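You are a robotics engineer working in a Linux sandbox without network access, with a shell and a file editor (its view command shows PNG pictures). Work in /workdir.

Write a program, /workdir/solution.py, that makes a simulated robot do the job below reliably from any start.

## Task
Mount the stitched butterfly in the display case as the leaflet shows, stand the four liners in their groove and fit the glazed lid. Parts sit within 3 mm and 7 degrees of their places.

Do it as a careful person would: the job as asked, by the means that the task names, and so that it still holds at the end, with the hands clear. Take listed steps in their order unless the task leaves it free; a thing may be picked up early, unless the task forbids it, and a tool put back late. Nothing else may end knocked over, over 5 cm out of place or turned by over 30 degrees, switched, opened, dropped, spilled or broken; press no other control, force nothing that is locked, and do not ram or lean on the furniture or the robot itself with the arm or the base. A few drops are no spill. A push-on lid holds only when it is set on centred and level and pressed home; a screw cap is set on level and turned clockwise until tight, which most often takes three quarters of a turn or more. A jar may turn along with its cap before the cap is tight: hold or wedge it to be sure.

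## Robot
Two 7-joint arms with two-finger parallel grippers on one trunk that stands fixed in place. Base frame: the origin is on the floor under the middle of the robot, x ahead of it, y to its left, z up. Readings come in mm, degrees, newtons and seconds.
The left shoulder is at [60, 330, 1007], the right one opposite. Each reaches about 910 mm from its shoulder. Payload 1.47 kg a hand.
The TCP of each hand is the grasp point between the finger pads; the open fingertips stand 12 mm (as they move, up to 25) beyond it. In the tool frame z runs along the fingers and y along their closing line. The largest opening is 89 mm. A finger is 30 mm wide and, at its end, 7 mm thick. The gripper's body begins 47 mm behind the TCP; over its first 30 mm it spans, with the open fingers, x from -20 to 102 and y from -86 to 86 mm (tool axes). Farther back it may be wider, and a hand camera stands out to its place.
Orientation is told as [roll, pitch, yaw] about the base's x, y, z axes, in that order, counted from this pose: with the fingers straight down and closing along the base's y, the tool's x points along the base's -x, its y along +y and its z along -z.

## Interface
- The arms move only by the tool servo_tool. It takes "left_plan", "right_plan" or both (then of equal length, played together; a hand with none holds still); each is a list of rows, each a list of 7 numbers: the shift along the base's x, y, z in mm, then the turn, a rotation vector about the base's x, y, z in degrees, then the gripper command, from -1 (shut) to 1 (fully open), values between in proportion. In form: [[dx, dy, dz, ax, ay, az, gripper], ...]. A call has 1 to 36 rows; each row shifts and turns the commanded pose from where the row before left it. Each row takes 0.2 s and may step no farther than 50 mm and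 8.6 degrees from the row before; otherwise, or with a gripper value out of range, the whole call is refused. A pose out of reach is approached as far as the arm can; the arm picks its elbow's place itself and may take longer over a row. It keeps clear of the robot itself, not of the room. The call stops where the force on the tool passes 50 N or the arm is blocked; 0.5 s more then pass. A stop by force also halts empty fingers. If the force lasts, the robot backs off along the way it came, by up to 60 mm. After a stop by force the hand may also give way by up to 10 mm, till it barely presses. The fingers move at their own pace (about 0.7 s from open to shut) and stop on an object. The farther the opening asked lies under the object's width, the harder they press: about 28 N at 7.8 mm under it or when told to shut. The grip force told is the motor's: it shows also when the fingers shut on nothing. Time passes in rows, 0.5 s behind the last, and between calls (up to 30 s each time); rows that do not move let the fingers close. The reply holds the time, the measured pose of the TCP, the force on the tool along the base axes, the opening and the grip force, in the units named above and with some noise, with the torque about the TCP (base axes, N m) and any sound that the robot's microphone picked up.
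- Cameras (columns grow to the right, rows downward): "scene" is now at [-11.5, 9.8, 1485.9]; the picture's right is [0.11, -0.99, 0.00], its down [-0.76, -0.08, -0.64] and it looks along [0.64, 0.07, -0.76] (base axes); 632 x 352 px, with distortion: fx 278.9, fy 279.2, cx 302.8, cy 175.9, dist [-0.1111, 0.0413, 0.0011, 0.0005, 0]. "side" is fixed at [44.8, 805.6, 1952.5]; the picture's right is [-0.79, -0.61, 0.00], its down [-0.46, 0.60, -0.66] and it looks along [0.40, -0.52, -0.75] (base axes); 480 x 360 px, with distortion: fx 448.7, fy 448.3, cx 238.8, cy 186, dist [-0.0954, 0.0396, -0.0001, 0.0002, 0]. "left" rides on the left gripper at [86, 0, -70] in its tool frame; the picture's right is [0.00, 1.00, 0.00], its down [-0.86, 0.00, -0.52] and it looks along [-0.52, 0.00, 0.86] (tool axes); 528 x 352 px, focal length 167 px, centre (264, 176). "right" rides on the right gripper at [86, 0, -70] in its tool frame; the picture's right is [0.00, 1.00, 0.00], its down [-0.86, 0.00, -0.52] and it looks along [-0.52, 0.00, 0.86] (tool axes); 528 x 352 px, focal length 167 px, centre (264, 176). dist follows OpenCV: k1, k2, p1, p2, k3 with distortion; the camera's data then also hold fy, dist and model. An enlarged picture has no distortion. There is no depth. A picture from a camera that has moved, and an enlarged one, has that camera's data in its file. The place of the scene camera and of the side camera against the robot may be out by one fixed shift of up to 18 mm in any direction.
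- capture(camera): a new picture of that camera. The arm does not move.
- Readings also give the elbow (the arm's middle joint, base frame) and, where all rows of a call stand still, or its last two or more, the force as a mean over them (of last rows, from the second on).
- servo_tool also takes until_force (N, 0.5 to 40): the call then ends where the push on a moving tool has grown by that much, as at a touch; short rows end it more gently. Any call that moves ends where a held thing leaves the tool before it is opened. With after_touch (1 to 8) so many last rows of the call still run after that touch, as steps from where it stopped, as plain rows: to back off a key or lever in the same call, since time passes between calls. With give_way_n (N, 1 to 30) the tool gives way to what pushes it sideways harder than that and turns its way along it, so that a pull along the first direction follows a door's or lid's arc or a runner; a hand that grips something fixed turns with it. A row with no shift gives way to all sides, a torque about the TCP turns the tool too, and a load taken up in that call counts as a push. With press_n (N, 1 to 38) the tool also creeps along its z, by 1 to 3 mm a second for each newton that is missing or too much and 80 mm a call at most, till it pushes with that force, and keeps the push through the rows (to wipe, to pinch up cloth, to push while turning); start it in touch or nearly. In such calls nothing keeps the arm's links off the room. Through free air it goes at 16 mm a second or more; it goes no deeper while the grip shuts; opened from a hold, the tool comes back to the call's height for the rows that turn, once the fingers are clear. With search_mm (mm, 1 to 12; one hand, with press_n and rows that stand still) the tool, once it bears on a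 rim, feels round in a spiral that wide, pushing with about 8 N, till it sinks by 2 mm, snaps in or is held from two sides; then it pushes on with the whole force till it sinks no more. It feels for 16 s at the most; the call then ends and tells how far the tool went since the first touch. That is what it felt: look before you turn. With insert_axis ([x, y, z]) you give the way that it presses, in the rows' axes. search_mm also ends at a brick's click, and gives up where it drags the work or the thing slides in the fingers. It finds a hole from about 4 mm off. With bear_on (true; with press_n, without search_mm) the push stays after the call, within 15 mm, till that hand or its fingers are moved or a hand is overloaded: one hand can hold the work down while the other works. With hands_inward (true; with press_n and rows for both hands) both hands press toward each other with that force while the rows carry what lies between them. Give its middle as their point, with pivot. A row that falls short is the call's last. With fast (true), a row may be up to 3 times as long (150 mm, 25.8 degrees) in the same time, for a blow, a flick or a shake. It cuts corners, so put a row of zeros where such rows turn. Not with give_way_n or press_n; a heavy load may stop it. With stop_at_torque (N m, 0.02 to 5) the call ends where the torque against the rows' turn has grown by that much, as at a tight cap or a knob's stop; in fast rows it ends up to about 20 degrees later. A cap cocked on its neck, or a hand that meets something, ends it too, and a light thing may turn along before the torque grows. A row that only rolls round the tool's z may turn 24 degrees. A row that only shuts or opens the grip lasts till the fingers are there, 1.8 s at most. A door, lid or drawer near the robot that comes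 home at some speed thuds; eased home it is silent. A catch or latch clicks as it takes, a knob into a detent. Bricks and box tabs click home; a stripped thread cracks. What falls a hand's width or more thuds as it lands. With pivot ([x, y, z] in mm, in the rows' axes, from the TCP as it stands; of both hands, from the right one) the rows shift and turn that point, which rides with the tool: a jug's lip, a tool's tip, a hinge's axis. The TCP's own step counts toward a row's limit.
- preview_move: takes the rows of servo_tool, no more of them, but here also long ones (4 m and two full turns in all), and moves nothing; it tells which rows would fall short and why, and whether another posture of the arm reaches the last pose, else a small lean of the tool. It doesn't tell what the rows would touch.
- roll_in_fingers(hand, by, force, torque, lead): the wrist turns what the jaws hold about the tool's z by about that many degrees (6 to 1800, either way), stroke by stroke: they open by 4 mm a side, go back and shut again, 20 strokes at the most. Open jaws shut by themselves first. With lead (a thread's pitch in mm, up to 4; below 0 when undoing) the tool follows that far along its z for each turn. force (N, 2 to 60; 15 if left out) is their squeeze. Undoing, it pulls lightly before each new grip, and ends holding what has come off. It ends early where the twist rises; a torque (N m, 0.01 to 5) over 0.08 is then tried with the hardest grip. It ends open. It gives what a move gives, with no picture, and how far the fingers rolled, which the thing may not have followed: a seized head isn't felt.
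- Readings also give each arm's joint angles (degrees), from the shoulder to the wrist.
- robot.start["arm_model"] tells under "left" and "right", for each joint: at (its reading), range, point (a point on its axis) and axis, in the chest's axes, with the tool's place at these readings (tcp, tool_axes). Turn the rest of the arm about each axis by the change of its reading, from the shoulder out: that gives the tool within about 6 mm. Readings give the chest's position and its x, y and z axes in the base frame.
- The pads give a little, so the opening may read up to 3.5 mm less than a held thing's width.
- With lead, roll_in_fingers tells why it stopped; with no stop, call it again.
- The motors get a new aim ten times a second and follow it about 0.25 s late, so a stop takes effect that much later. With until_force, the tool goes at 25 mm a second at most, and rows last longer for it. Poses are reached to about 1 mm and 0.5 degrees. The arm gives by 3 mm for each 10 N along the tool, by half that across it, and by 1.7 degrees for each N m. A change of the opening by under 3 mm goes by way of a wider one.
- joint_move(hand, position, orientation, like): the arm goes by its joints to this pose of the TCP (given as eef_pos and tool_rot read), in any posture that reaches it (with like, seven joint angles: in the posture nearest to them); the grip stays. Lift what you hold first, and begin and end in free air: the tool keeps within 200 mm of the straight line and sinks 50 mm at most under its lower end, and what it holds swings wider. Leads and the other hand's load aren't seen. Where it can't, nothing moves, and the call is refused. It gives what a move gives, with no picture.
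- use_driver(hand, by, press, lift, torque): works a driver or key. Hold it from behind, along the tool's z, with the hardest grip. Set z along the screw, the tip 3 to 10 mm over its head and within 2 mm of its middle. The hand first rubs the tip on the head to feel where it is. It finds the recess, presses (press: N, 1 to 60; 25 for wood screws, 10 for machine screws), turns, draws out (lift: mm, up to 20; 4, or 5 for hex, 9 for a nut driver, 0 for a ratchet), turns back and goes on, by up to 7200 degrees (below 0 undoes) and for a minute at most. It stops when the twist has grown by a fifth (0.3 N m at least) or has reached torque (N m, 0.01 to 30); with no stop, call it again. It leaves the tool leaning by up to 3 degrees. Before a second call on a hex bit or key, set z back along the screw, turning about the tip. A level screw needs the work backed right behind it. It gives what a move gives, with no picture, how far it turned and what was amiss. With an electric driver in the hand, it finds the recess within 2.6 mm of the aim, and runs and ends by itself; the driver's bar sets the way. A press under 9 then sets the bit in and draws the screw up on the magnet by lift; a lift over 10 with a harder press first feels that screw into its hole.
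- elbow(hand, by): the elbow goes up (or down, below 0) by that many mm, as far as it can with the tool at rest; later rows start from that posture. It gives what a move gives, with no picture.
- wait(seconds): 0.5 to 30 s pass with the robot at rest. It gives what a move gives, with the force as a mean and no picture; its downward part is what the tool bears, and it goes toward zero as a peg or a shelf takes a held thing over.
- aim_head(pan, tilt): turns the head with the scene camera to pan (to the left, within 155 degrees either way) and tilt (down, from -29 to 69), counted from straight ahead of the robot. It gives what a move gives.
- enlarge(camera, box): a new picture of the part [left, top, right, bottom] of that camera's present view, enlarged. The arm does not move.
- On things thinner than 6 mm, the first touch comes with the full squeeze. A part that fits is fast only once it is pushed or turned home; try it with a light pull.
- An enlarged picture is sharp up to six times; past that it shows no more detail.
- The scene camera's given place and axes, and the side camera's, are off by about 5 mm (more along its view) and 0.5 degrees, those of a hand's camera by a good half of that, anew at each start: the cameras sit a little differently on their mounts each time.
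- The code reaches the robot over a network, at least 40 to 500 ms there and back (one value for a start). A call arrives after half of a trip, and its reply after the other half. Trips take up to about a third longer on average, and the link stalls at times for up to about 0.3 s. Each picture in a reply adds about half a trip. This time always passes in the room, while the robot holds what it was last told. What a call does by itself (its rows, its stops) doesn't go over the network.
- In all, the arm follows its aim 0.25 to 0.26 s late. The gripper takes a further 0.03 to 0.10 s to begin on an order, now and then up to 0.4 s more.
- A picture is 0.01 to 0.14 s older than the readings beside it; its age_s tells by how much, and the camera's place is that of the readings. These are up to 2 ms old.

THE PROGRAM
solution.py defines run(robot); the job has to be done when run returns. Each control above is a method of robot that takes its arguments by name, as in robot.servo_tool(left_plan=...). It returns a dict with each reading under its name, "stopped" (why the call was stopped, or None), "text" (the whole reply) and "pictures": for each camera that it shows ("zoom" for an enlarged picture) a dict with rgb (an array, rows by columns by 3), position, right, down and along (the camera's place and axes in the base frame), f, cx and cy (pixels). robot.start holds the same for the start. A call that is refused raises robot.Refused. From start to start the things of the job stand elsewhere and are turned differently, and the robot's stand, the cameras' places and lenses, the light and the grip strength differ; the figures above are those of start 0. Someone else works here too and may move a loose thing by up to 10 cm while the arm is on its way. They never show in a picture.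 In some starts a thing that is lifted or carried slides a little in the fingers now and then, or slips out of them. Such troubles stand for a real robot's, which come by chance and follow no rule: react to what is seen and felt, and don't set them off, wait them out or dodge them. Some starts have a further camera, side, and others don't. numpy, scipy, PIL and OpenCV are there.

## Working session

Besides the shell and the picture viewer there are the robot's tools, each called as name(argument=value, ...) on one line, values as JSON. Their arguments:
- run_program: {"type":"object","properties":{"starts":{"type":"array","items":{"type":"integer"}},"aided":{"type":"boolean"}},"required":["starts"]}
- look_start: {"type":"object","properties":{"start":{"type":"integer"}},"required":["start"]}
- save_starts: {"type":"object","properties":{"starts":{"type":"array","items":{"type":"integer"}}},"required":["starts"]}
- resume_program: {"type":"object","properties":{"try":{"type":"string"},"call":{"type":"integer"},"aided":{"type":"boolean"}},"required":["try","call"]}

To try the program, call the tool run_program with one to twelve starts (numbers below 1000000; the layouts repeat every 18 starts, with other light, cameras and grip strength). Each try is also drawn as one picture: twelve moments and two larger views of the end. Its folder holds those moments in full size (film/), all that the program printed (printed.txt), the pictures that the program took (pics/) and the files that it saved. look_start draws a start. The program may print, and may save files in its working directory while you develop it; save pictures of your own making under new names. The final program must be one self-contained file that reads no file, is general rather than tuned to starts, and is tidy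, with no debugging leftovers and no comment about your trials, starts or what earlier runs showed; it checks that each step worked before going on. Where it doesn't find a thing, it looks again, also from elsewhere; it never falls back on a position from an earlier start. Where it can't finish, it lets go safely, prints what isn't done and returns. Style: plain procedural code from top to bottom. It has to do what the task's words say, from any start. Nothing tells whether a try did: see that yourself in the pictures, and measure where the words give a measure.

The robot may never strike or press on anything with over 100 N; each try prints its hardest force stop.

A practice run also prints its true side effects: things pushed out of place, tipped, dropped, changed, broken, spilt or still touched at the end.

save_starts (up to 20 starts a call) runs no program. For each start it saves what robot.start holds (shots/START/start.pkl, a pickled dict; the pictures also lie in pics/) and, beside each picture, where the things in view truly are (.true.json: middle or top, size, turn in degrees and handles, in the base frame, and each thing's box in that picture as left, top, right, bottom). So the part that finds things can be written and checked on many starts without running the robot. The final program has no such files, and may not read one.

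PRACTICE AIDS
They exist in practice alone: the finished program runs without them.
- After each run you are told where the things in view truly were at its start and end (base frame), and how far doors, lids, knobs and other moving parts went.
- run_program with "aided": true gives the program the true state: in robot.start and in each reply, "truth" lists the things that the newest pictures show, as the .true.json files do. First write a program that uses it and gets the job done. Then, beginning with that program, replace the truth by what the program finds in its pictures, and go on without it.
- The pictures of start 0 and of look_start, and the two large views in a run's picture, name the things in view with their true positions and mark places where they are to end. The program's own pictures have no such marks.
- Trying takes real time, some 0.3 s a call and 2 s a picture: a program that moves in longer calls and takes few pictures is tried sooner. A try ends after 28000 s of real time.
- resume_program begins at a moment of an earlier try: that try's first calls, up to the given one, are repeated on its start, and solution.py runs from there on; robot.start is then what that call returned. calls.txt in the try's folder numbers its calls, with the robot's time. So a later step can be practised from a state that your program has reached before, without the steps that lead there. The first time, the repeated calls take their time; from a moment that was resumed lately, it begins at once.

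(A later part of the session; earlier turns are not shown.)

```bash
cd /workdir/src; cat 4_robot.py 5_find.py
```

```text
# ---------------------------------------------------------------- moving and looking

SIDE = {"left": 1, "right": -1}
OTHER = {"left": "right", "right": "left"}


class Unfinished(Exception):
    """The job can't be taken further."""


def order(control, **arguments):
    reply = getattr(STATE["robot"], control)(**arguments)
    STATE["read"].update(reply)
    return reply


def hand_pose(hand):
    pose = shift(*STATE["read"][hand + "_eef_pos"])
    pose[:3, :3] = Rotation.from_euler("xyz", STATE["read"][hand + "_tool_rot"], degrees=True).as_matrix()
    return pose @ turn(z=90)


def opening(hand):
    return STATE["read"][hand + "_width"]


def twist(hand, pose):
    """How far the wrist is turned from where its camera stands ahead of it."""
    middle = -35 * SIDE[hand]
    return wrapped(heading(pose) + 90 - middle) + middle


def shoulder(hand):
    return np.array([60, 330 * SIDE[hand], 1007])


def spare_reach(hand, pose):
    flange = carry(pose, [0, 0, 247]) - shoulder(hand)
    along = flange @ pose[:3, 2]
    return 649 - np.hypot(norm(flange - along * pose[:3, 2]) - 76, along)


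def strain(hand, pose):
    """A measure of how awkward a pose is for the arm."""
    turned = abs(twist(hand, pose) + 35 * SIDE[hand])
    return max(0, 25 - spare_reach(hand, pose)) + max(0, turned - 135) + 0.02 * turned


def rows_between(hand, start, goal, step):
    first, last = [np.r_[pose[:3, 3], rotvec(turn(z=-heading(pose)) @ pose), twist(hand, pose) - 90] for pose in (start, goal)]
    change = last - first
    count = int(np.ceil(max(norm(change[:3]) / step, (norm(change[3:6]) + abs(change[6])) / min(8, step / 2.5), 1)))
    way = [turn(z=between[6]) @ turn(*between[3:6]) for between in np.linspace(first, last, count + 1)]
    return [[*change[:3] / count, *rotvec(after @ inv(before))] for before, after in zip(way, way[1:])]


def move(hand, goals, width=None, step=45, rest=1, **options):
    """Leads the hand through these poses, with its fingers told to this width. Tells whether nothing stopped it."""
    if width is not None:
        STATE["width"][hand] = width
    way = [hand_pose(hand), *goals]
    rows = [row for start, goal in zip(way, goals) for row in rows_between(hand, start, goal, step)] + [[0] * 6] * rest
    rows = [[*map(float, row), float(np.clip(STATE["width"][hand] / 44.5 - 1, -1, 1))] for row in rows]
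    return not any(order("servo_tool", **{hand + "_plan": rows[first:first + 36]}, **options)["stopped"]
                   for first in range(0, len(rows), 36))


def set_fingers(hand, width):
    move(hand, [], width, rest=3)


def rise(hand, by, step=15, **options):
    return move(hand, [shift(z=by) @ hand_pose(hand)], step=step, rest=0, **options)


def travel(hand, goal, width=None, clear=100, step=45):
    """Goes up, across and down, with the TCP at least so high over the table on the way across."""
    start, low = hand_pose(hand), STATE["table"] + clear
    way = [shift(z=low - pose[2, 3]) @ pose for pose in (start, goal) if pose[2, 3] < low - 2]
    return move(hand, way * int(norm(goal[:2, 3] - start[:2, 3]) > 8 or norm(offset(start, goal)[3:]) > 8) + [goal], width, step)


def settle(hand, goal, points, within):
    """Corrects the hand's pose until these points, given in its frame, are over their places."""
    for _ in range(6):
        error = carry(goal, points) - carry(hand_pose(hand), points)
        if norm(error * [1, 1, 0.4], axis=1).max() < within:
            break
        move(hand, [goal], step=8, rest=2)


def park(hand):
    place = [360, 440 * SIDE[hand], STATE["table"] + 280]
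    if norm(hand_pose(hand)[:3, 3] - place) < 10:
        return
    if hand_pose(hand)[2, 3] < STATE["table"] + 140:
        rise(hand, STATE["table"] + 170 - hand_pose(hand)[2, 3], 45)
    try:
        order("joint_move", hand=hand, position=place, orientation=[0, 0, 180], like=[0, -10, 0, 120, 0, 50, 0])
    except STATE["robot"].Refused:
        travel(hand, shift(*place) @ turn(z=-90))


def arm(hand):
    """Solids around the hand's body and the forearm."""
    pose, ball = hand_pose(hand), np.vstack([ring(60, 8), ring(60, 8)[:, [2, 0, 1]], ring(60, 8)[:, [1, 2, 0]]])
    wrist = carry(pose, [0, 0, 247])
    return [carry(pose, box((-60, 60), (-40, 105), (55, 130))), np.vstack([carry(pose, [0, 0, 130]) + ball, wrist + ball]),
            np.vstack([wrist + 1.5 * ball, STATE["read"][hand + "_elbow"] + 1.5 * ball])]


def look(camera, points):
    """An enlarged picture of these points."""
    whole = STATE["whole"][camera]
    given = hand_pose(camera) @ STATE["wrist"][camera] if camera in SIDE else whole["given"]
    size = np.array(whole["gray"].shape[::-1])
    pixels = np.clip(project({**whole, "pose": nudged(given, STATE["mount"][camera])}, points), 0, size)
    extent = size * np.clip((np.ptp(pixels, axis=0) / size).max(), 0.17, 0.95)
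    corner = np.clip((pixels.min(0) + pixels.max(0) - extent) / 2, 0, size - extent)
    frame = [int(value) for value in (*corner, *(corner + extent))]
    pic = read_picture(order("enlarge", camera=camera, box=frame)["pictures"]["zoom"], camera)
    if camera in SIDE:
        pic["hand"] = pic["given"] @ inv(STATE["wrist"][camera])
        pic["blockers"] = gripper(pic["hand"], opening(camera))
    else:
        pic["blockers"] = [solid for hand in SIDE for solid in gripper(hand_pose(hand), opening(hand)) + arm(hand)]
    return pic


def look_at(camera, name, pose):
    points = corners(name, pose)
    return look(camera, 1.25 * points - 0.25 * points.mean(0))


def look_down(hand, target, radius, height, ahead=0, tilt=25, swing=0):
    """A picture of a spot from the hand's camera, placed so high over it and so far beyond it."""
    pose = turn(z=swing - 90) @ turn(x=tilt)
    pose[:3, 3] = target + carry(turn(z=swing - 90), [0, ahead, height]) - (pose @ STATE["wrist"][hand])[:3, 3]
    while spare_reach(hand, pose) < 15:
        pose[:2, 3] += 0.01 * (shoulder(hand) - pose[:3, 3])[:2]
    travel(hand, pose, 89)
    return look(hand, target + ring(radius))

# ---------------------------------------------------------------- finding things

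FLAT = [10, 10, 0, 0, 0, 8]
LINERS = [name for name in THINGS if "liner" in name]


def without(pics, covered):
    """The pictures, with what these solids cover left out of any fit."""
    return [{**pic, "blockers": pic["blockers"] + covered} for pic in pics]


def contents(name, pose):
    """The solids of what stands in the case or in the liner block."""
    if name == "case":
        return [solid for part in STATE["mounted"] for solid in solids(part, pose @ THINGS[part]["seat"])]
    return [solid for part in LINERS if name == "block" and part not in STATE["mounted"]
            for solid in solids(part, pose @ THINGS[part]["stand"])]


def match(name, pose, pics, spread, reach):
    """Fits a thing to its edges. Gives its pose and the share of its outline that matches."""
    thing = THINGS[name]
    for now in sorted({reach, min(reach, 4)}, reverse=True):
        pose, share = fit(thing.get("strip", thing["shape"]), pose, without(pics, contents(name, pose)), spread, now,
                          1 if "strip" in thing else -1)
    standing = [part for part in LINERS if name == "block" and part not in STATE["mounted"]]
    if standing and max(match(part, pose @ THINGS[part]["stand"], pics, [0.5] * 3 + [0] * 3, 2.5)[1] for part in standing) < 0.5:
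        share = 0
    return pose, share


def follow(name, pose, pics, spread, reach=4):
    """A thing's exact pose from pictures that show it near this pose, or None."""
    if THINGS[name]["kind"] == "wing":
        return follow_wing(name, pose, pics[0])
    pose, share = match(name, pose, pics, spread, reach)
    return pose if share > 0.55 else None


def survey():
    """A picture of the whole work place, with the arms out of the way."""
    for hand in SIDE:
        park(hand)
    STATE["survey"] = look("scene", box((380, 850), (-600, 600), [STATE["table"]]))
    STATE["edge"] = front_edge(STATE["survey"])


def rough_places(name, expected):
    """Where a large thing may be: where it was last seen, else what looks like it in a survey."""
    if name in STATE["at"]:
        yield STATE["at"][name]
    for attempt in range(2):
        if attempt or name in STATE["at"]:
            survey()
        found = sightings(name, STATE["survey"], (620, 0), 620)
        yield from sorted(found[:3], key=lambda pose: norm(pose[:2, 3] - expected[:2]))


def find_large(name, hand, expected):
    """Finds the case, the lid or the liner block on the table."""
    for guess in rough_places(name, expected):
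        pic = look_down(hand, carry(guess, [0, 0, 20]), 170, 250, -20)
        for rough in sightings(name, pic, guess[:3, 3], 130)[:2]:
            spread = FLAT if hand in STATE["calibrated"] else [10, 10, 3, 0, 0, 8]
            pose, share = max((match(name, rough @ turn(z=angle), [pic], spread, 16)
                               for angle in ((0, 180) if name == "case" and name not in STATE["at"] else (0,))),
                              key=lambda result: result[1])
            if share > 0.72 and abs(pose[2, 3] - STATE["table"]) < 15:
                STATE["at"][name] = pose
                return pose
    raise Unfinished("the " + name + " isn't to be seen")


def sight_in(camera, name, pics, spread):
    """Works out how a camera really sits, from its pictures of one thing. Tells whether they agree."""
    pose, mount, shape = STATE["at"][name], STATE["mount"][camera], THINGS[name]["shape"]

    def placed(change):
        return [{**pic, "pose": nudged(pic["given"], mount + change)} for pic in pics]

    for reach in (10, 6, 4, 2.5, 1.5, 1, 1):
        marks = [edge_marks(shape, pose, pic, reach, -1) for pic in placed(0)]
        change = solve(lambda change: np.concatenate([edge_misfit(m, nudged(pose, change[6:]), pic) for m, pic
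                                                      in zip(marks, placed(change[:6]))]), [5] * 3 + [0.5] * 3 + spread, reach / 5)
        mount, pose = mount + change[:6], nudged(pose, change[6:])
    if min(fit(shape, pose, [pic], [0.01] * 6, 1)[1] for pic in placed(0)) < 0.6:
        return False
    STATE["mount"][camera], STATE["at"][name], STATE["table"] = mount, pose, pose[2, 3]
    STATE["calibrated"].append(camera)
    return True


def calibrate(hand, name):
    """Looks at a thing from several sides to learn how the hand's camera sits."""
    park(OTHER[hand])
    for _ in range(3):
        middle = carry(STATE["at"][name], [0, 0, PAD])
        views = ((140, 250, 20, 10, 60), (120, 160, 30, 0, 0), (130, 170, -110, 50, 0), (130, 190, 0, 25, -110))
        pics = [look_down(hand, middle, *view, swing * SIDE[hand]) for *view, swing in views]
        if sight_in(hand, name, pics, [5, 5, 5, 0, 0, 3]):
            return
        find_large(name, hand, middle)
    raise Unfinished("the " + hand + " camera's pictures don't agree")


def calibrate_head():
    for _ in range(3):
        park("left")
        case = STATE["at"]["case"]
        pic = look("scene", case[:3, 3] + ring(170))
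        for rough in sightings("case", pic, case[:3, 3], 50)[:1]:
            STATE["mount"]["scene"] = offset(pic["given"], shift(*case[:2, 3] - rough[:2, 3]) @ pic["pose"])
            if sight_in("scene", "case", [pic], [0] * 6):
                return
        STATE["mount"]["scene"] = np.zeros(6)
        find_large("case", "left", case[:3, 3])
    raise Unfinished("the head camera doesn't show the case")


def two_views(hand, target):
    swing = np.degrees(np.arctan2(*(target - shoulder(hand))[1::-1]))
    return [look_down(hand, target, 52, 160, ahead, tilt, swing) for ahead, tilt in ((-10, 30), (75, 10))]


def identify_wing(names, guess):
    face = guess @ shift(z=THINGS[names[0]]["top"] + 3)
    pics = two_views("left", face[:3, 3])
    face = surface(pics, face, ring(22))
    found = read_wing(pics[0], face, names) if face is not None else None
    if found:
        learn_wing(*found, pics[0])
    return found


def identify_body(guess):
    pics = two_views("left", carry(guess, [0, 0, 25]))
    options = []
    for rough in sightings("body", pics[0], guess[:3, 3], 20)[:1]:
        for middle in (rough @ turn(z=90), rough @ turn(z=-90)):
            options.append(fit(THINGS["body"]["shape"], middle @ shift(0, 2.5, 3), pics, [5, 5, 6, 0, 0, 10], 10))
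            options += [fit(THINGS["body"]["shape"], middle @ shift(z=5) @ turn(y=angle) @ shift(0, 2.5, -28.2), pics, [5] * 6, 10)
                        for angle in (-90, 90)]
    pose, share = max(options, key=lambda result: result[1], default=(None, 0))
    return ("body", pose) if share > 0.6 else None


def find_part(names):
    """Looks for one of these parts of the butterfly, from several places. Gives its name and pose."""
    case = STATE["at"]["case"]
    places = [STATE["at"][name][:3, 3] for name in names if name in STATE["at"]]
    places += [carry(case, [x, y, 0]) for x, y in ((-250, 0), (-130, -50), (-250, 120), (-380, -40), (0, 0))]
    for place in places:
        pic = look_down("left", np.r_[place[:2], STATE["table"] + 20], 190, 300, 0)
        for guess in sightings(names[0], pic, place, 200)[:3]:
            taken = [carry(case @ THINGS[name]["seat"], [0, 0, 0])[:2] for name in STATE["mounted"]
                     if THINGS[name]["pattern"] == THINGS[names[0]]["pattern"]]
            if all(norm(guess[:2, 3] - spot) > 18 for spot in taken):
                found = identify_body(guess) if names == ["body"] else identify_wing(names, guess)
                if found:
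                    return found
    raise Unfinished("the " + names[0] + " isn't to be seen")


def find_liner(name):
    return find_large("block", "right", STATE["at"]["block"][:3, 3]) @ THINGS[name]["stand"]


def find(names):
    kind = THINGS[names[0]]["kind"]
    if kind == "lid":
        name, pose = "lid", find_large("lid", "right", STATE["at"]["lid"][:3, 3])
    elif kind == "liner":
        name, pose = names[0], find_liner(names[0])
    else:
        name, pose = find_part(names)
    STATE["at"][name] = pose
    return name
```

```bash
cd /workdir/src; cat 6_job.py; cd ../dev; cat build.py; cat trace.txt; ls . ../runs
```

```text
# ---------------------------------------------------------------- handling

def holding(tips, width):
    """The hand's pose whose fingertips lie at this pose when they hold something so wide."""
    return tips @ shift(z=finger_length(width))


def easiest(hands, grips, poses):
    """Of these hands and grips, each also turned half round, the pair that suits all of a thing's poses best."""
    options = [(hand, grip @ turn(z=angle)) for hand in hands for grip in grips for angle in (0, 180)]
    return min(options, key=lambda option: sum(strain(option[0], pose @ option[1]) for pose in poses))


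def take_hold(name, hand, grip, width, top):
    """Closes the hand on a thing of this height after a last look at it. Tells whether it holds it."""
    pose = STATE["at"][name]
    over = top + 9 - carry(grip, [0, 0, -finger_length(width)])[2]
    park(OTHER[hand])
    travel(hand, shift(z=over) @ pose @ grip, width + 13)
    pose = follow(name, pose, [look_at(hand, name, pose)], FLAT, 6)
    if pose is None:
        return False
    STATE["at"][name] = pose
    settle(hand, shift(z=over - 4) @ pose @ grip, [[0, 0, -25]], 1.2)
    if move(hand, [pose @ grip], step=4, until_force=5):
        set_fingers(hand, width - 9)
        if abs(opening(hand) - width + 0.7) < 2.5:
            return True
        set_fingers(hand, width + 10)
    rise(hand, 30)
    return False


def near(pose, goal, within):
    return norm(pose[:2, 3] - goal[:2, 3]) < within and abs(wrapped(heading(pose) - heading(goal), 180)) < within / 2


def slide(name, hands, grips, width, top, way):
    """Drags a thing along the table through these poses, and looks whether it got there."""
    for _ in range(5):
        pose = STATE["at"][name]
        if near(pose, way[-1], 10):
            return
        goals = [goal @ turn(z=180 * round((heading(pose) - heading(goal)) / 180)) for goal in way]
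        hand, grip = easiest(hands, grips, [pose, goals[-1]])
        if take_hold(name, hand, grip, width, top):
            pose = STATE["at"][name]
            held = inv(hand_pose(hand)) @ pose
            move(hand, [upright(goal, pose[2, 3]) @ inv(held) for goal in goals], step=5, until_force=15)
            STATE["at"][name] = pose = upright(hand_pose(hand) @ held, pose[2, 3])
            set_fingers(hand, width + 8)
            rise(hand, 45)
            pose = follow(name, pose, [look_at(hand, name, pose)], FLAT, 6)
            if pose is not None:
                STATE["at"][name] = pose
                continue
        find_large(name, hand, STATE["at"][name][:3, 3])
    raise Unfinished("the " + name + " can't be slid")


def wall_grips(height, angles):
    """Grips on the walls of the case or the lid; the angle 0 stands for the front wall."""
    return [holding(turn(z=angle) @ shift(along, -90 if angle % 180 else -75, height) @ turn(z=90), 10)
            for angle in angles for along in (-50, 0, 50)]


def work_place(case, block):
    """A place for the case, nearer to the robot, where the hands reach all of it."""
    place = shift(-45, min(0, block[1, 3] - case[1, 3]) - 8) @ case
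    while place[0, 3] > STATE["edge"] + 98 and min(
            spare_reach(thing["hand"], holding(place @ thing["seat"] @ thing["grip"], thing["width"]))
            for thing in THINGS.values() if "seat" in thing) < 40:
        place = shift(-5) @ place
    return place


def fetch_case(hands):
    place = STATE["place"]
    slide("case", hands, wall_grips(22, [0]), 10, WALL, [shift(STATE["at"]["case"][0, 3] - place[0, 3] - 10) @ place, place])


def make_room():
    """Slides the lid and the liner block to the right and draws the case forward."""
    survey()
    find_large("lid", "right", np.array([STATE["edge"] + 150, -350]))
    calibrate("right", "lid")
    case = find_large("case", "right", np.array([STATE["edge"] + 280, 0]))
    block = find_large("block", "right", carry(case, [0, -170, 0]))
    lid = STATE["at"]["lid"]
    STATE["home"], STATE["place"] = {"case": case, "block": block}, work_place(case, block)
    nearer = min(0, corners("case", case)[:, 0].min() - corners("block", block)[:, 0].max() - 14)
    aside = shift(nearer, corners("case", STATE["place"])[:, 1].min() - corners("block", block)[:, 1].max() - 25) @ block
    gap = corners("block", aside)[:, 1].min() - corners("lid", lid)[:, 1].max()
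    slide("lid", ["right"], wall_grips(19, (0, 90, 180, 270)), 9, 28,
          [shift(min(0, STATE["edge"] + 125 - lid[0, 3]), min(0, gap - 30)) @ lid])
    slide("block", ["right"], [holding(shift(0, -18, 30) @ turn(z=90), 6)], 6, 42, [shift(nearer) @ block, aside])
    fetch_case(["right"])
    calibrate("left", "case")
    calibrate_head()


def watch(name, hand, held):
    """Looks at the held thing and at the case. Gives the thing's pose in the hand's frame, or None."""
    case = STATE["at"]["case"]
    pics = [look_at(hand, name, hand_pose(hand) @ held), look("scene", carry(case, ring(135) + [0, 0, 30]))]
    spread = [6] * 6 if THINGS[name]["kind"] != "liner" else [6, 1, 6, 0.2, 6, 0.5]
    pose = follow(name, pics[0]["hand"] @ held, pics, spread, 6)
    if pose is None:
        return None
    STATE["at"][name] = pose
    case = follow("case", case, without(pics, solids(name, pose)), FLAT, 2.5)
    if case is not None:
        STATE["at"]["case"] = case
    return inv(pics[0]["hand"]) @ pose


def insert(name, hand, held):
    """Brings the held thing over its seat and lowers it in. Tells whether it went in."""
    thing = THINGS[name]
    depth = thing["rim"] - thing["seat"][2, 3]
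    for _ in range(4):
        hover = shift(z=depth + 6) @ STATE["at"]["case"] @ thing["seat"]
        travel(hand, hover @ inv(held), clear=56 - held[2, 3], step=30)
        before, held = held, watch(name, hand, held)
        if held is None:
            return False
        if np.abs(offset(before, held)).max() < 3:
            break
    seat = STATE["at"]["case"] @ thing["seat"]
    settle(hand, shift(z=depth + 1.5) @ seat @ inv(held), carry(held, thing["foot"]), 0.4 if thing["hand"] == "left" else 0.6)
    lowest = 3 if name == "body" else -3
    rise(hand, seat[2, 3] + lowest - (hand_pose(hand) @ held)[2, 3], 1.5, until_force=9)
    left = (hand_pose(hand) @ held)[2, 3] - seat[2, 3]
    if left > max(lowest, 0) + 2.5:
        rise(hand, depth + 6 - left)
        return None
    return True


def press_home(name, hand, grip):
    thing = THINGS[name]
    seat = STATE["at"]["case"] @ thing["seat"]
    spots = [(0, -75), (0, 75)] if name == "lid" else [(0, 0)]
    for x, y in spots:
        top = upright(seat @ grip)
        top[:3, 3] = carry(seat, [x, y, thing["top"] + finger_length(0)])
        travel(hand, shift(z=12) @ top, 0, clear=top[2, 3] + 12 - STATE["table"])
        move(hand, [shift(z=-6) @ top], step=2, until_force=15)
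        rise(hand, 20)


def check_seated(name, hand):
    thing = THINGS[name]
    pic = look_down(hand, carry(STATE["at"]["case"], [0, 0, 20]), 125, 200, 0)
    seat = STATE["at"]["case"] @ thing["seat"]
    case = follow("case", STATE["at"]["case"], without([pic], solids(name, seat)), FLAT)
    if case is not None:
        STATE["at"]["case"] = case
    seat = STATE["at"]["case"] @ thing["seat"]
    pose = follow(name, seat, [look_at(hand, name, seat)] if thing["hand"] == "left" else [pic], [3] * 6)
    if pose is None:
        return False
    STATE["at"][name] = pose
    error = offset(seat, pose)
    return norm(error[:3]) < 2.5 and norm(error[3:]) < 5


def mount(names):
    """Puts one of these things into its place in the case."""
    for _ in range(5):
        name = find(names)
        thing = THINGS[name]
        hand, grip = easiest([thing["hand"]], [holding(thing["grip"], thing["width"])],
                             [STATE["at"][name], STATE["at"]["case"] @ thing["seat"]])
        if not take_hold(name, hand, grip, thing["width"], thing["top"]):
            continue
        held = inv(hand_pose(hand)) @ STATE["at"][name]
        rise(hand, 14, 3)
        for _ in range(3):
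            went = insert(name, hand, held)
            if went is not None:
                break
        set_fingers(hand, thing["width"] + 5)
        rise(hand, 25, 5)
        if went:
            press_home(name, hand, grip)
            if check_seated(name, hand) or True:
                STATE["mounted"].append(name)
                return name
        raise Unfinished("the " + name + " doesn't go in")
    raise Unfinished("the " + names[0] + " doesn't go in")


def put_back():
    home = STATE["home"]
    case = STATE["at"]["case"]
    STATE["at"]["lid"] = case @ THINGS["lid"]["seat"]
    slide("lid", SIDE, wall_grips(19, [0]), 9, 28, [home["case"] @ THINGS["lid"]["seat"]])
    park("left")
    block = find_large("block", "right", STATE["at"]["block"][:3, 3])
    grip = holding(shift(95 + 16, 0, 4) @ turn(z=90), 70)
    travel("right", block @ shift(8, 0, 25) @ grip, 70)
    move("right", [block @ shift(8) @ grip], step=5, until_force=8)
    move("right", [block @ grip, upright(home["block"], STATE["table"]) @ grip], step=5, until_force=15)
    move("right", [hand_pose("right") @ shift(0, -8, 0), hand_pose("right") @ shift(0, -8, 40)], step=10)
    park("right")


def begin(robot):
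    STATE.update(robot=robot, read=dict(robot.start), table=740.0, calibrated=[], at={}, mounted=[], stitches={},
                 mount={camera: np.zeros(6) for camera in ("left", "right", "scene")}, width={hand: 89 for hand in SIDE})
    STATE["whole"] = {hand: read_picture(robot.start["pictures"][hand], hand) for hand in SIDE}
    STATE["wrist"] = {hand: inv(hand_pose(hand)) @ STATE["whole"][hand]["given"] for hand in SIDE}
    order("aim_head", pan=0, tilt=50)
    STATE["whole"]["scene"] = read_picture(order("capture", camera="scene")["pictures"]["scene"], "scene")


def run(robot):
    begin(robot)
    try:
        make_room()
        job()
    except Unfinished as reason:
        print("Not done:", reason)


def job():
    for group in ("hind wing", "hind wing", "fore wing", "fore wing", "body", "far liner", "near liner", "left liner",
                  "right liner", "lid"):
        names = [name for name in THINGS if group in name and name not in STATE["mounted"]]
        if names:
            park(OTHER[THINGS[names[0]]["hand"]])
            mount(names)
    put_back()
import sys, glob, pickle, base64, zlib
src=''.join(open(f).read() for f in sorted(glob.glob('/workdir/src/[0-9]_*.py')))
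if len(sys.argv)>1 and sys.argv[1]=='final':
    open('/workdir/solution.py','w').write(src); sys.exit()
res='';n=0;code=''
if len(sys.argv)>2 and sys.argv[1]=='exp': code=open(sys.argv[2]).read()
elif len(sys.argv)>2:   # build.py run call [code]
    n=int(sys.argv[2]); st=pickle.load(open(glob.glob(f'/workdir/runs/{sys.argv[1]}*/state{n:03d}.pkl')[0],'rb'))
    for w in st['whole'].values(): w['shape']=w['gray'].shape; w.pop('rgb',None); w.pop('gray')
    for s in st['stitches'].values(): s['looks']=s['looks']
    res=base64.b85encode(zlib.compress(pickle.dumps(st))).decode(); code=open(sys.argv[3]).read() if len(sys.argv)>3 else 'job()'
tr=open('/workdir/dev/trace.txt').read().split()
open('/workdir/solution.py','w').write(src+f'\n_RESUME={res!r}\n_RESUME_N={n}\n_RESUME_CODE={code!r}\n_TRACE={tr!r}\n'+open('/workdir/dev/debug.py').read())
make_room find_large slide take_hold calibrate sight_in calibrate_head mount find_part identify_body watch insert press_home check_seated put_back follow_wing
.:
E0.pkl
E1.pkl
E2.pkl
E3.pkl
base.py
build.py
cal006.npy
debug.py
e1.py
e2.py
e3.py
e4.py
ed.py
layouts.pkl
lib.py
mont.py
mount006.npy
t1.py
t10.py
t11.py
t12.py
t13.py
t14.py
t2.py
t20.py
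t21.py
t22.py
t3.py
t4.py
t5.py
t6.py
t7.py
t8.py
t9.py
tools.py
trace.txt
wings.pkl

../runs:
002_start8
003_start17
004_start17
005_start17
006_start17
007_start17
008_start0
008_start20
008_start22
008_start24
008_start31
008_start33
008_start46
008_start59
009_start8
010_start1
010_start3
010_start5
010_start8
011_start1
011_start3
011_start5
011_start8
```

```bash
cd /workdir/dev; cat debug.py; cat lib.py; cat ed.py; cat e1.py; head -c 6000 ../runs/011_start8/log.txt
```

```text
# ======== debug add-on (not part of the final program)
import pickle as _pk, time as _tm, traceback as _tb
np.set_printoptions(precision=2, suppress=True, linewidth=200)
_D = {"n": 0, "k": 0, "depth": 0}
_log = open("log.txt", "w")
def LOG(*a): print(f"[{_D['n']}]" + " " * _D["depth"], *a, file=_log, flush=True)
def SH(T): return "None" if T is None else f"({T[0,3]:.1f},{T[1,3]:.1f},{T[2,3]:.1f}|{heading(T):.1f},{lean(T):.1f})"
def _fmt(v):
    if isinstance(v, np.ndarray) and v.shape == (4, 4): return SH(v)
    if isinstance(v, (tuple, list)): return "[" + ",".join(_fmt(x) for x in v[:3]) + "]"
    if isinstance(v, dict): return "pic"
    if isinstance(v, np.ndarray) and v.size > 6: return "arr"
    if isinstance(v, (float, np.floating)): return f"{v:.2f}"
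    return str(v)[:60]
_order = order
def order(control, **a):
    _D["n"] += 1
    r = _order(control, **a)
    if control == "servo_tool":
        h = "left" if "left_plan" in a else "right"; rows = np.array(a[h + "_plan"])
        extra = [l for l in r["text"].split("\n") if any(w in l.lower() for w in ("sound", "click", "thud", "short", "search", "felt", "stop", "slid", "left the"))]
        LOG("  .", h[0], len(rows), rows[:, :3].sum(0).round(1), f"g{(rows[-1,6]+1)*44.5:.0f}", {k: v for k, v in a.items() if "plan" not in k} or "", SH(hand_pose(h)), "F", r[h + "_wrist_force"], "M", r[h + "_moment"], "w", r[h + "_width"], r[h + "_gripper_force"], "J", [int(j) for j in r[h + "_joint angles"]], *[e.replace("the force on the tool changed by as much as was asked; the commanded pose now lies on the row's line, as far along as the tool got", "TOUCH")[:260] for e in extra])
    elif control not in ("enlarge",): LOG("  .", control, r.get("stopped") or "", STATE["read"].get(a.get("hand", "") + "_joint angles", ""))
    if "truth" in r and control == "enlarge":
        ch = []
        for t in r["truth"]:
            if "centre" in t and "yaw" in t:
                key = (t["name"], tuple(t["centre"]), t["yaw"], t["tilt"])
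                if key not in _D.setdefault("seen", set()): _D["seen"].add(key); ch.append(f"{t['name']}{[int(x) for x in t['centre']]}y{t['yaw']:.0f}t{t['tilt']}")
        if ch: LOG("  T", *ch)
    return r
_look = look
def look(camera, points):
    p = _look(camera, points); p["n"] = _D["n"]; p["camera"] = camera
    _pk.dump({k: v for k, v in p.items() if k not in ("rgb", "gray")}, open(f"look{_D['n']:03d}.pkl", "wb")); return p
def _overlay(tag, shape, pose, pics):
    ims = []
    for p in pics[:2]:
        im = np.ascontiguousarray(p["rgb"].astype(np.uint8)[:, :, ::-1])
        for ss, col in ((p["blockers"], (255, 0, 255)), ([carry(pose, s) for s in shape], (0, 255, 0))):
            for s in ss: cv2.polylines(im, [(np.clip(hull(p, s)[1], -3000, 3000) * 16).astype(np.int32)], True, col, 1, cv2.LINE_AA, 4)
        ims.append(im)
    _D["k"] += 1
    cv2.imwrite(f"ov{_D['n']:03d}_{_D['k']:03d}_{tag}.jpg", np.hstack([np.pad(i, ((0, max(j.shape[0] for j in ims) - i.shape[0]), (0, 0), (0, 0))) for i in ims]), [cv2.IMWRITE_JPEG_QUALITY, 88])
_fit = fit
def fit(shape, pose, pics, spread, reach, tone=-1):
    out = _fit(shape, pose, pics, spread, reach, tone)
    tag = next((n.replace(" ", "") for n, t in THINGS.items() if t["shape"] is shape or t.get("strip") is shape), "")
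    if tag:
        LOG("  fit", tag, [p.get("n") for p in pics], SH(out[0]), "d", offset(pose, out[0]), f"share {out[1]:.2f}")
        if 1 < reach <= 4: _overlay(tag, shape, out[0], pics)
    return out
def _trace(name):
    f = globals()[name]
    def g(*a, **k):
        LOG(">", name, *[_fmt(x) for x in a]); _D["depth"] += 1
        if name in _CHECK: _pk.dump({k2: v for k2, v in STATE.items() if k2 not in ("robot", "read", "survey")}, open(f"state{_D['n']:03d}.pkl", "wb"))
        try: r = f(*a, **k)
        finally: _D["depth"] -= 1
        if r is not None or name in ("watch", "follow_wing", "surface", "read_wing"): LOG("<", name, _fmt(r), offset(np.eye(4), r) if name == "watch" and r is not None else "")
        if name == "sight_in": LOG(STATE["mount"][a[0]], SH(STATE["at"][a[1]]))
        return r
    globals()[name] = g
_CHECK = ("mount", "put_back", "make_room")
for _n in _TRACE:
    if _n in globals(): _trace(_n)
_run = run
def run(robot):
    t0 = _tm.time()
    try:
        if _RESUME:
            import base64, zlib
            STATE.update(_pk.loads(zlib.decompress(base64.b85decode(_RESUME))), robot=robot, read=dict(robot.start))
            for c, w in STATE["whole"].items(): w["gray"] = np.zeros(w.pop("shape"))
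            _D["n"] = _RESUME_N
            order("servo_tool", left_plan=[[0] * 6 + [float(np.clip(STATE["width"]["left"] / 44.5 - 1, -1, 1))]])
            exec(_RESUME_CODE, globals())
        elif _RESUME_CODE: begin(robot); exec(_RESUME_CODE, globals())
        else: _run(robot)
    except Exception:
        LOG(_tb.format_exc()); print(_tb.format_exc()[-700:])
    print("calls", _D["n"], "real", int(_tm.time() - t0), "sim", STATE["read"].get("time_s"), "mounted", len(STATE["mounted"]))
import glob, pickle, os, sys
for _f in sorted(glob.glob('/workdir/src/[0-9]_*.py')): exec(compile(open(_f).read(),_f,'exec'))
np.set_printoptions(precision=2,suppress=True,linewidth=160)
STATE['mount']={k:np.zeros(6) for k in('left','right','scene')}
def lp(path,cam='left'):
    d=pickle.load(open('/workdir/runs/'+path+'.pkl','rb')); p=read_picture(d,cam); p['r']=d.get('r'); p['raw']=d['rgb']; return p
def draw(pic,items,scale=1.5,marks=None):
    im=cv2.resize(np.ascontiguousarray(pic.get('raw',pic['rgb']).astype(np.uint8)[:,:,::-1]),None,fx=scale,fy=scale,interpolation=cv2.INTER_CUBIC)
    for shape,pose in items:
        for s in shape:
            _,c,_=hull(pic,carry(pose,s)); cv2.polylines(im,[(((c+.5)*scale-.5)*16).astype(np.int32)],True,(0,255,0),1,cv2.LINE_AA,4)
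    for m in marks or []:
        for p in m['found']: cv2.circle(im,tuple((((p+.5)*scale-.5)).round().astype(int)),1,(0,0,255),-1)
    return im
def sheet(name,ims,cols,maxw=1600):
    H=max(i.shape[0] for i in ims); W=max(i.shape[1] for i in ims); rows=-(-len(ims)//cols)
    m=np.zeros((H*rows,W*cols,3),np.uint8)
    for k,im in enumerate(ims):
        if im.ndim==2: im=np.dstack([im]*3)
        m[k//cols*H:k//cols*H+im.shape[0],k%cols*W:k%cols*W+im.shape[1]]=im
    if m.shape[1]>maxw: s=maxw/m.shape[1]; m=cv2.resize(m,None,fx=s,fy=s,interpolation=cv2.INTER_AREA)
    cv2.imwrite('/workdir/pics/'+name+'.png',m)
def show(T): return f"({T[0,3]:.2f},{T[1,3]:.2f},{T[2,3]:.2f}) yaw {heading(T):.2f} lean {lean(T):.2f}"
def u8(v): return np.nan_to_num(v).clip(0,255).astype(np.uint8)[:,:,::-1].copy()
def handpose(r,h):
    T=shift(*r[h+'_eef_pos']); T[:3,:3]=Rotation.from_euler('xyz',r[h+'_tool_rot'],degrees=True).as_matrix(); return T@turn(z=90)
def gridded(pic,T,half,step,every=5,crop=None):
    v=u8(plan_view(pic,T,plan_grid(half,step))); n=round(half/step); o=v.copy()
    for t in range(-int(half//every)*every,int(half)+1,every):
        k=int(round(n+t/step)); c=(0,0,255) if t==0 else (0,200,0); cv2.line(o,(k,0),(k,2*n),c,1); cv2.line(o,(0,k),(2*n,k),c,1)
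    return cv2.addWeighted(v,.6,o,.4,0)
def fit_shape(make,g,gs,views,reaches,tone=-1,verbose=True):
    """views: list of [pose,pics,spread]"""
    g=np.array(g,float); n=len(g)
    for reach in reaches:
        S=make(g); V=np.vstack(S); D=np.stack([(np.vstack(make(g+e*1e-3))-V)/1e-3 for e in np.eye(n)],-1)
        starts=np.cumsum([0]+[len(s) for s in S])
        def dP(P):
            out=[]
            for q in P:
                best=None
                for s0,s in zip(starts,S):
                    a=s[:,None];b=s[None];d=b-a;t=((q-a)*d).sum(-1)/((d*d).sum(-1)+1e-9);e=norm(a+d*t[...,None]-q,axis=-1)+(t<0)+(t>1)
                    i,j=np.unravel_index(e.argmin(),e.shape)
                    if best is None or e[i,j]<best[0]: best=(e[i,j],D[s0+i]*(1-t[i,j])+D[s0+j]*t[i,j])
                out.append(best[1])
            return np.array(out).reshape(-1,3,n)
        M=[[(m,dP(m['points']),p) for p in ps for m in [edge_marks(S,T,p,reach,tone)]] for T,ps,_ in views]
        def mis(v): return np.concatenate([edge_misfit({**m,'points':m['points']+j@v[:n]},nudged(views[k][0],v[n+6*k:n+6*k+6]),p) for k in range(len(views)) for m,j,p in M[k]])
        v=solve(mis,np.r_[gs,np.concatenate([w[2] for w in views])],reach/6); g=g+v[:n]
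        for k,w in enumerate(views): w[0]=nudged(w[0],v[n+6*k:n+6*k+6])
        if verbose: print(reach,g,np.median(abs(mis(v))).round(3))
    return g
def fingers(hand,w):
    tip=np.interp(w,[0,22,44,62,89],[24.6,25,23.8,20.8,12])
    return [carry(hand,s) for side in(-1,1) for s in(box((side*w/2,side*(w/2+6.5)),(-16,16),(-tip,40-tip)),box((side*w/2,side*(w/2+13)),(-9,9),(7-tip,45-tip)),
        np.vstack([box((side*w/2,side*(w/2+16)),(-10,10),(40-tip,)),box((side*(w/2+5),side*(w/3+58)),(-10,10),(70-tip,))]))]
def block_own(p,h):
    p['blockers']=fingers(handpose(p['r'],h),p['r'][h+'_width']); return p
import json
def lh(path,cam='left'):
    d=json.load(open(path[:-4]+'.json')); d['rgb']=cv2.imread(path)[:,:,::-1].copy(); p=read_picture(d,cam); p['raw']=d['rgb']; return p
def zooms(run): return sorted(glob.glob(f'/workdir/runs/{run}/pics/*zoom*.png'))
def looks(run):
    """call number -> picture, as the program had it"""
    out={}
    for f,z in zip(sorted(glob.glob(f'/workdir/runs/{run}*/look*.pkl'),key=lambda s:int(s.split('look')[-1][:-4])),sorted(glob.glob(f'/workdir/runs/{run}*/pics/*zoom*.png'),key=lambda s:int(s.split('/')[-1].split('_')[0]))):
        d=pickle.load(open(f,'rb')); raw=cv2.imread(z)[:,:,::-1].copy(); rgb=cv2.GaussianBlur(raw.astype(np.float32),(0,0),0.6)
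        out[d['n']]={**d,'raw':raw,'rgb':rgb,'gray':rgb.mean(2)}
    return out
def state(run,n): return pickle.load(open(glob.glob(f'/workdir/runs/{run}*/state{n:03d}.pkl')[0],'rb'))
def recal(L,mount):
    for p in L.values(): p['pose']=nudged(p['given'],mount[p['camera']])
def sub(f,a,b,c=1):
    f='/workdir/src/'+f if '/' not in f else f
    s=open(f).read(); assert a in s,(f,a); open(f,'w').write(s.replace(a,b,c))
make_room()
_pk.dump({k2: v for k2, v in STATE.items() if k2 not in ("robot", "read", "survey")}, open(f"state{_D['n']:03d}.pkl", "wb"))
name = find(["left hind wing", "right hind wing"]); thing = THINGS[name]; hand = "left"
hand, grip = easiest([hand], [holding(thing["grip"], thing["width"])], [STATE["at"][name], STATE["at"]["case"] @ thing["seat"]])
assert take_hold(name, hand, grip, thing["width"], thing["top"])
held = inv(hand_pose(hand)) @ STATE["at"][name]
rise(hand, 14, 3)
def measure():
    global held
    case = STATE["at"]["case"]
    p1 = look_at(hand, name, hand_pose(hand) @ held); p2 = look(hand, carry(case, ring(120)) + [0, 0, 14])
    pose = follow(name, p1["hand"] @ held, [p1], None); held = inv(p1["hand"]) @ pose
    case = follow("case", case, without([p2], solids(name, pose)), FLAT, 6); STATE["at"]["case"] = case
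    return offset(case @ thing["seat"], pose)
travel(hand, shift(z=14) @ STATE["at"]["case"] @ thing["seat"] @ inv(held), clear=56 - held[2, 3], step=30)
kind = int(abs(STATE["home"]["case"][0, 3])) 
plans = {737: "force20", 731: "search", 623: "give", 680: "wiggle"}
plan = plans[min(plans, key=lambda k: abs(k - kind))]
rng = np.random.default_rng(1)
for off in [(0, 0), (0, 0.8), (0, -0.8), (0.8, 0), (-0.8, 0), (0.9, 1.3), (-0.9, -1.3), (1.5, -0.5), (0, 2.2)]:
    measure()
    seat = STATE["at"]["case"] @ thing["seat"]
    settle(hand, shift(z=9.5) @ seat @ shift(*off) @ inv(held), carry(held, thing["foot"]), 0.4)
    e0 = offset(seat, hand_pose(hand) @ held)
    if plan == "force20": rise(hand, -15, 1.5, until_force=22)
    if plan == "search": move(hand, [], rest=5, press_n=12, search_mm=3)
    if plan == "give": move(hand, [shift(z=-13) @ hand_pose(hand)], step=0.8, rest=2, give_way_n=1.5)
    if plan == "wiggle":
        h = hand_pose(hand)
        move(hand, [shift(0.09 * k * np.cos(k * 1.2), 0.09 * k * np.sin(k * 1.2), -2.6 - 0.05 * k) @ h for k in range(1, 20)] + [shift(z=-5) @ h], step=5)
        rise(hand, seat[2, 3] - 3 - (hand_pose(hand) @ held)[2, 3], 1.5, until_force=12)
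    LOG("TEXT", STATE["read"]["text"][:300].replace("\n", " "))
    e1 = offset(seat, hand_pose(hand) @ held); e2 = measure()
    LOG("RESULT", plan, off, "before", e0, "after", e1[:3], "seen", e2, "case moved", offset(seat, STATE["at"]["case"] @ thing["seat"])[[0, 1, 5]])
    rise(hand, 14 - e2[2], 3)
[1]   . aim_head  
[2]   . capture  
[2] > make_room
[3]    . joint_move  [-21.5, -31.3, 1.1, 136.9, 0.7, 74.5, -20.6]
[4]    . joint_move  [-21.3, -31.1, 0.9, 136.8, 0.5, 74.5, -20.4]
[5]    T display case[680, -1, 756]y-87t0 hind wing[512, 220, 755]y-90t0 fore wing[605, 235, 759]y-90t0 hind wing[513, 352, 755]y-90t0 fore wing[605, 337, 759]y-90t0 butterfly body[516, 286, 763]y-90t0 long liner[558, 4, 763]y-90t0 long liner[522, 4, 763]y-90t0 short liner[486, 4, 763]y-90t0 short liner[450, 4, 763]y-90t0 glazed lid[539, -251, 754]y-111t0 wing board[559, 286, 747]y-90t0 lint roller[710, 510, 766]y-85t0
[5]  > find_large lid right [ 538. -350.]
[6]     . r 7 [  94.7  196.5 -110.2] g89  (454.7,-243.0,909.6|-89.5,25.1) F [0.3, -0.3, -0.7] M [0.01, 0.02, -0.01] w 89.1 0.0 J [-10, -23, 27, 158, 11, 19, 7]
[7]     T liner block[504, 4, 747]y-90t0
[7]     fit lid [7] (537.0,-249.7,739.9|-110.6,0.0) d [-2.46  0.12 -0.14  0.    0.   -0.64] share 0.94
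[7]     fit lid [7] (537.0,-249.7,739.9|-110.6,0.0) d [ 0. -0. -0.  0.  0. -0.] share 0.94
[7]  < find_large (537.0,-249.7,739.9|-110.6,0.0) 
[7]  > calibrate right lid
[8]     . r 11 [55.7 39.5 10.5] g89  (510.4,-203.1,920.1|-150.3,10.1) F [-0.1, -0.4, 0.2] M [0.01, 0.01, 0.03] w 89.1 0.1 J [-43, 3, 64, 123, -16, 54, 90]
[9]     T wool pressing mat[840, -420, 746]y-90t0 butterfly leaflet[880, 15, 873]y-90t0
[10]     . r 10 [-30.2 -46.5 -76. ] g89  (479.6,-251.4,843.2|-89.6,0.1) F [-0.5, -0.8, -0.2] M [0.0, 0.02, 0.0] w 89.1 0.0 J [-52, 6, 62, 135, -8, 41, 16]
[12]     . r 9 [-55.    1.8 -30.7] g89  (424.8,-251.9,812.6|-90.0,49.8) F [-0.6, 0.0, -0.7] M [0.03, 0.02, -0.01] w 89.1 0.1 J [-7, 25, 36, 171, 31, -67, -7]
[14]     . r 19 [128.9 -44.1  31.3] g89  (553.1,-292.4,842.4|19.7,25.3) F [-0.1, 0.4, 0.1] M [-0.02, -0.01, 0.03] w 89.1 0.1 J [-8, 53, 2, 63, -158, -75, 55]
[15]   > sight_in right lid [pic,pic,pic] [5,5,5]
[15]      fit lid [9] (538.5,-251.2,739.5|-110.6,0.0) d [-0.   -0.   -0.01  0.    0.    0.  ] share 0.96
[15]      fit lid [11] (538.5,-251.2,739.5|-110.6,0.0) d [-0.01  0.    0.01 -0.    0.   -0.  ] share 0.91
[15]      fit lid [13] (538.5,-251.2,739.5|-110.6,0.0) d [ 0.    0.    0.01  0.    0.   -0.  ] share 1.00
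[15]      fit lid [15] (538.5,-251.2,739.5|-110.6,0.0) d [ 0.   -0.   -0.01  0.   -0.    0.  ] share 0.96
[15]   < sight_in True 
[15]   [ 0.13 -1.45  0.47  0.04  0.24 -0.02] (538.5,-251.2,739.5|-110.6,0.0)
[15]  > find_large case right [668.   0.]
[16]     . r 15 [ 49.7 292.5  67.1] g89  (603.0,-13.4,907.7|-84.0,25.1) F [-0.1, -0.4, 0.5] M [-0.04, 0.0, 0.03] w 89.1 0.0 J [63, 71, -88, 60, -105, -72, 175] right hand out of reach, approached as far as the arm can: row 14 (row 14: joint 7 at its end (1 is at the shoulder); short by 16.0 mm and 6.0 degrees)
[17]     T embroidery hoop[754, 288, 744]y-20t0
[17]     fit case [17] (679.3,-0.2,739.5|-87.0,0.0) d [ 4.2  -4.73  0.    0.    0.    3.  ] share 0.97
[17]     fit case [17] (679.3,-0.2,739.5|-87.0,0.0) d [ 0. -0.  0.  0.  0.  0.] share 0.97
[17]     fit case [17] (679.3,-0.2,739.5|93.0,0.0) d [-4.16  4.74  0.    0.    0.    3.  ] share 0.77
[17]     fit case [17] (679.3,-0.2,739.5|93.0,0.0) d [ 0.  0.  0.  0.  0. -0.] share 0.77
[17]  < find_large (679.3,-0.2,739.5|-87.0,0.0) 
[17]  > find_large block right [509.5   -9.09 739.46]
[18]     . r 6 [-184.2   21.5    1.8] g89  (416.2,5.3,909.5|-90.2,24.9) F [-1.0, -0.6, -0.4] M [0.02, -0.04, 0.01] w 89.1 0.1 J [104, 73, -102, 106, -107, -72, 175]
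[19]     fit block [19] (504.0,4.5,739.5|-89.7,0.0) d [-0.47  4.01  0.    0.    0.    0.29] share 0.70
[19]     fit block [19] (504.0,4.5,739.5|-89.7,0.0) d [ 0. -0.  0.  0.  0. -0.] share 1.00
[19]     fit farliner [19] (558.3,4.2,744.0|-89.7,0.0) d [ 0.51  0.25 -0.45  0.    0.   -0.  ] share 1.00
[19]     fit nearliner [19] (522.3,4.5,742.9|-89.7,0.0) d [ 0.08  0.34 -1.55  0.    0.   -0.  ] share 1.00
[19]     fit leftliner [19] (485.7,4.2,744.8|-89.7,0.0) d [ 0.15 -0.29  0.37  0.    0.   -0.  ] share 1.00
[19]     fit rightliner [19] (449.8,4.1,745.8|-89.7,0.0) d [ 0.12 -0.18  1.32  0.    0.   -0.  ] share 1.00
[19]  < find_large (504.0,4.5,739.5|-89.7,0.0) 
[19]  > slide lid [right] [(-50.0,-75.0,43.8|90.0,0.0),(0.0,-75.0,43.8|90.0,0.0),(50.0,-75.0,43.8|90.0,0.0)] 9 28 [(513.0,-470.1,739.5|-110.6,0.0)]
[19]   > take_hold lid right (50.0,75.0,43.8|90.0,0.0) 9 28
[20]      . r 14 [ 175.  -329.7 -108.3] g22  (591.7,-321.5,798.0|-20.6,0.4) F [-0.5, 0.0, -0.3] M [0.0, 0.01, -0.01] w 21.5 0.1 J [29, 72, -70, 68, -113, -79, 76]
[21]      fit lid [21] (538.0,-251.0,739.5|-110.6,0.0) d [-0.04 -0.59  0.    0.    0.   -0.  ] share 0.93
[21]      fit lid [21] (538.0,-251.0,739.5|-110.6,0.0) d [-0. -0.  0.  0.  0.  0.] share 0.93
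[22]      . r 3 [-1.1 -2.7 -0.8] g22  (591.9,-324.1,798.3|-20.6,0.3) F [0.5, 0.7, -0.5] M [0.02, -0.02, -0.01] w 21.5 0.0 J [29, 72, -70, 68, -114, -79, 76]
[23]      . r 3 [-1.3 -0.1 -1.1] g22  (590.6,-325.2,798.7|-20.7,0.5) F [0.4, 0.2, -0.7] M [0.01, 0.01, -0.02] w 21.5 0.1 J [29, 71, -70, 70, -113, -78, 75]
[24]      . r 5 [  0.    1.  -15.5] g22 {'until_force': 5} (589.9,-325.3,784.5|-20.4,0.1) F [1.2, 0.0, 0.6] M [0.03, 0.0, 0.02] w 21.5 0.0 J [29, 73, -69, 70, -113, -77, 75]
[25]      . r 3 [0. 0. 0.] g0  (589.9,-325.4,784.6|-20.4,0.1) F [0.2, -0.8, 0.2] M [0.02, 0.04, 0.01] w 9.1 23.4 J [29, 72, -69, 70, -113, -77, 75]
[25]   < take_hold True 
[26]     . r 36 [ -20.  -175.3    0. ] g0 {'until_force': 15} (568.4,-501.3,784.4|-20.4,0.1) F [0.1, 1.7, 2.7] M [-0.11, 0.08, -0.04] w 9.1 22.7 J [9, 74, -70, 67, -112, -78, 57]
[27]     . r 10 [ -5.  -43.8   0. ] g0 {'until_force': 15} (563.5,-544.8,784.4|-20.4,0.1) F [1.0, 1.0, 3.0] M [0.02, 0.0, -0.02] w 9.1 23.4 J [1, 75, -69, 60, -112, -80, 56]
[28]     . r 3 [0. 0. 0.] g17  (563.6,-545.0,782.9|-20.4,0.1) F [-0.1, -1.4, -0.2] M [-0.04, -0.01, 0.0] w 17.1 0.1 J [1, 75, -69, 60, -112, -79, 56]
[29]     . r 3 [ 0.  0. 45.] g17  (563.4,-546.1,829.2|-20.4,0.1) F [0.2, -0.1, 0.0] M [-0.02, 0.01, -0.01] w 17.1 0.0 J [1, 72, -
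```

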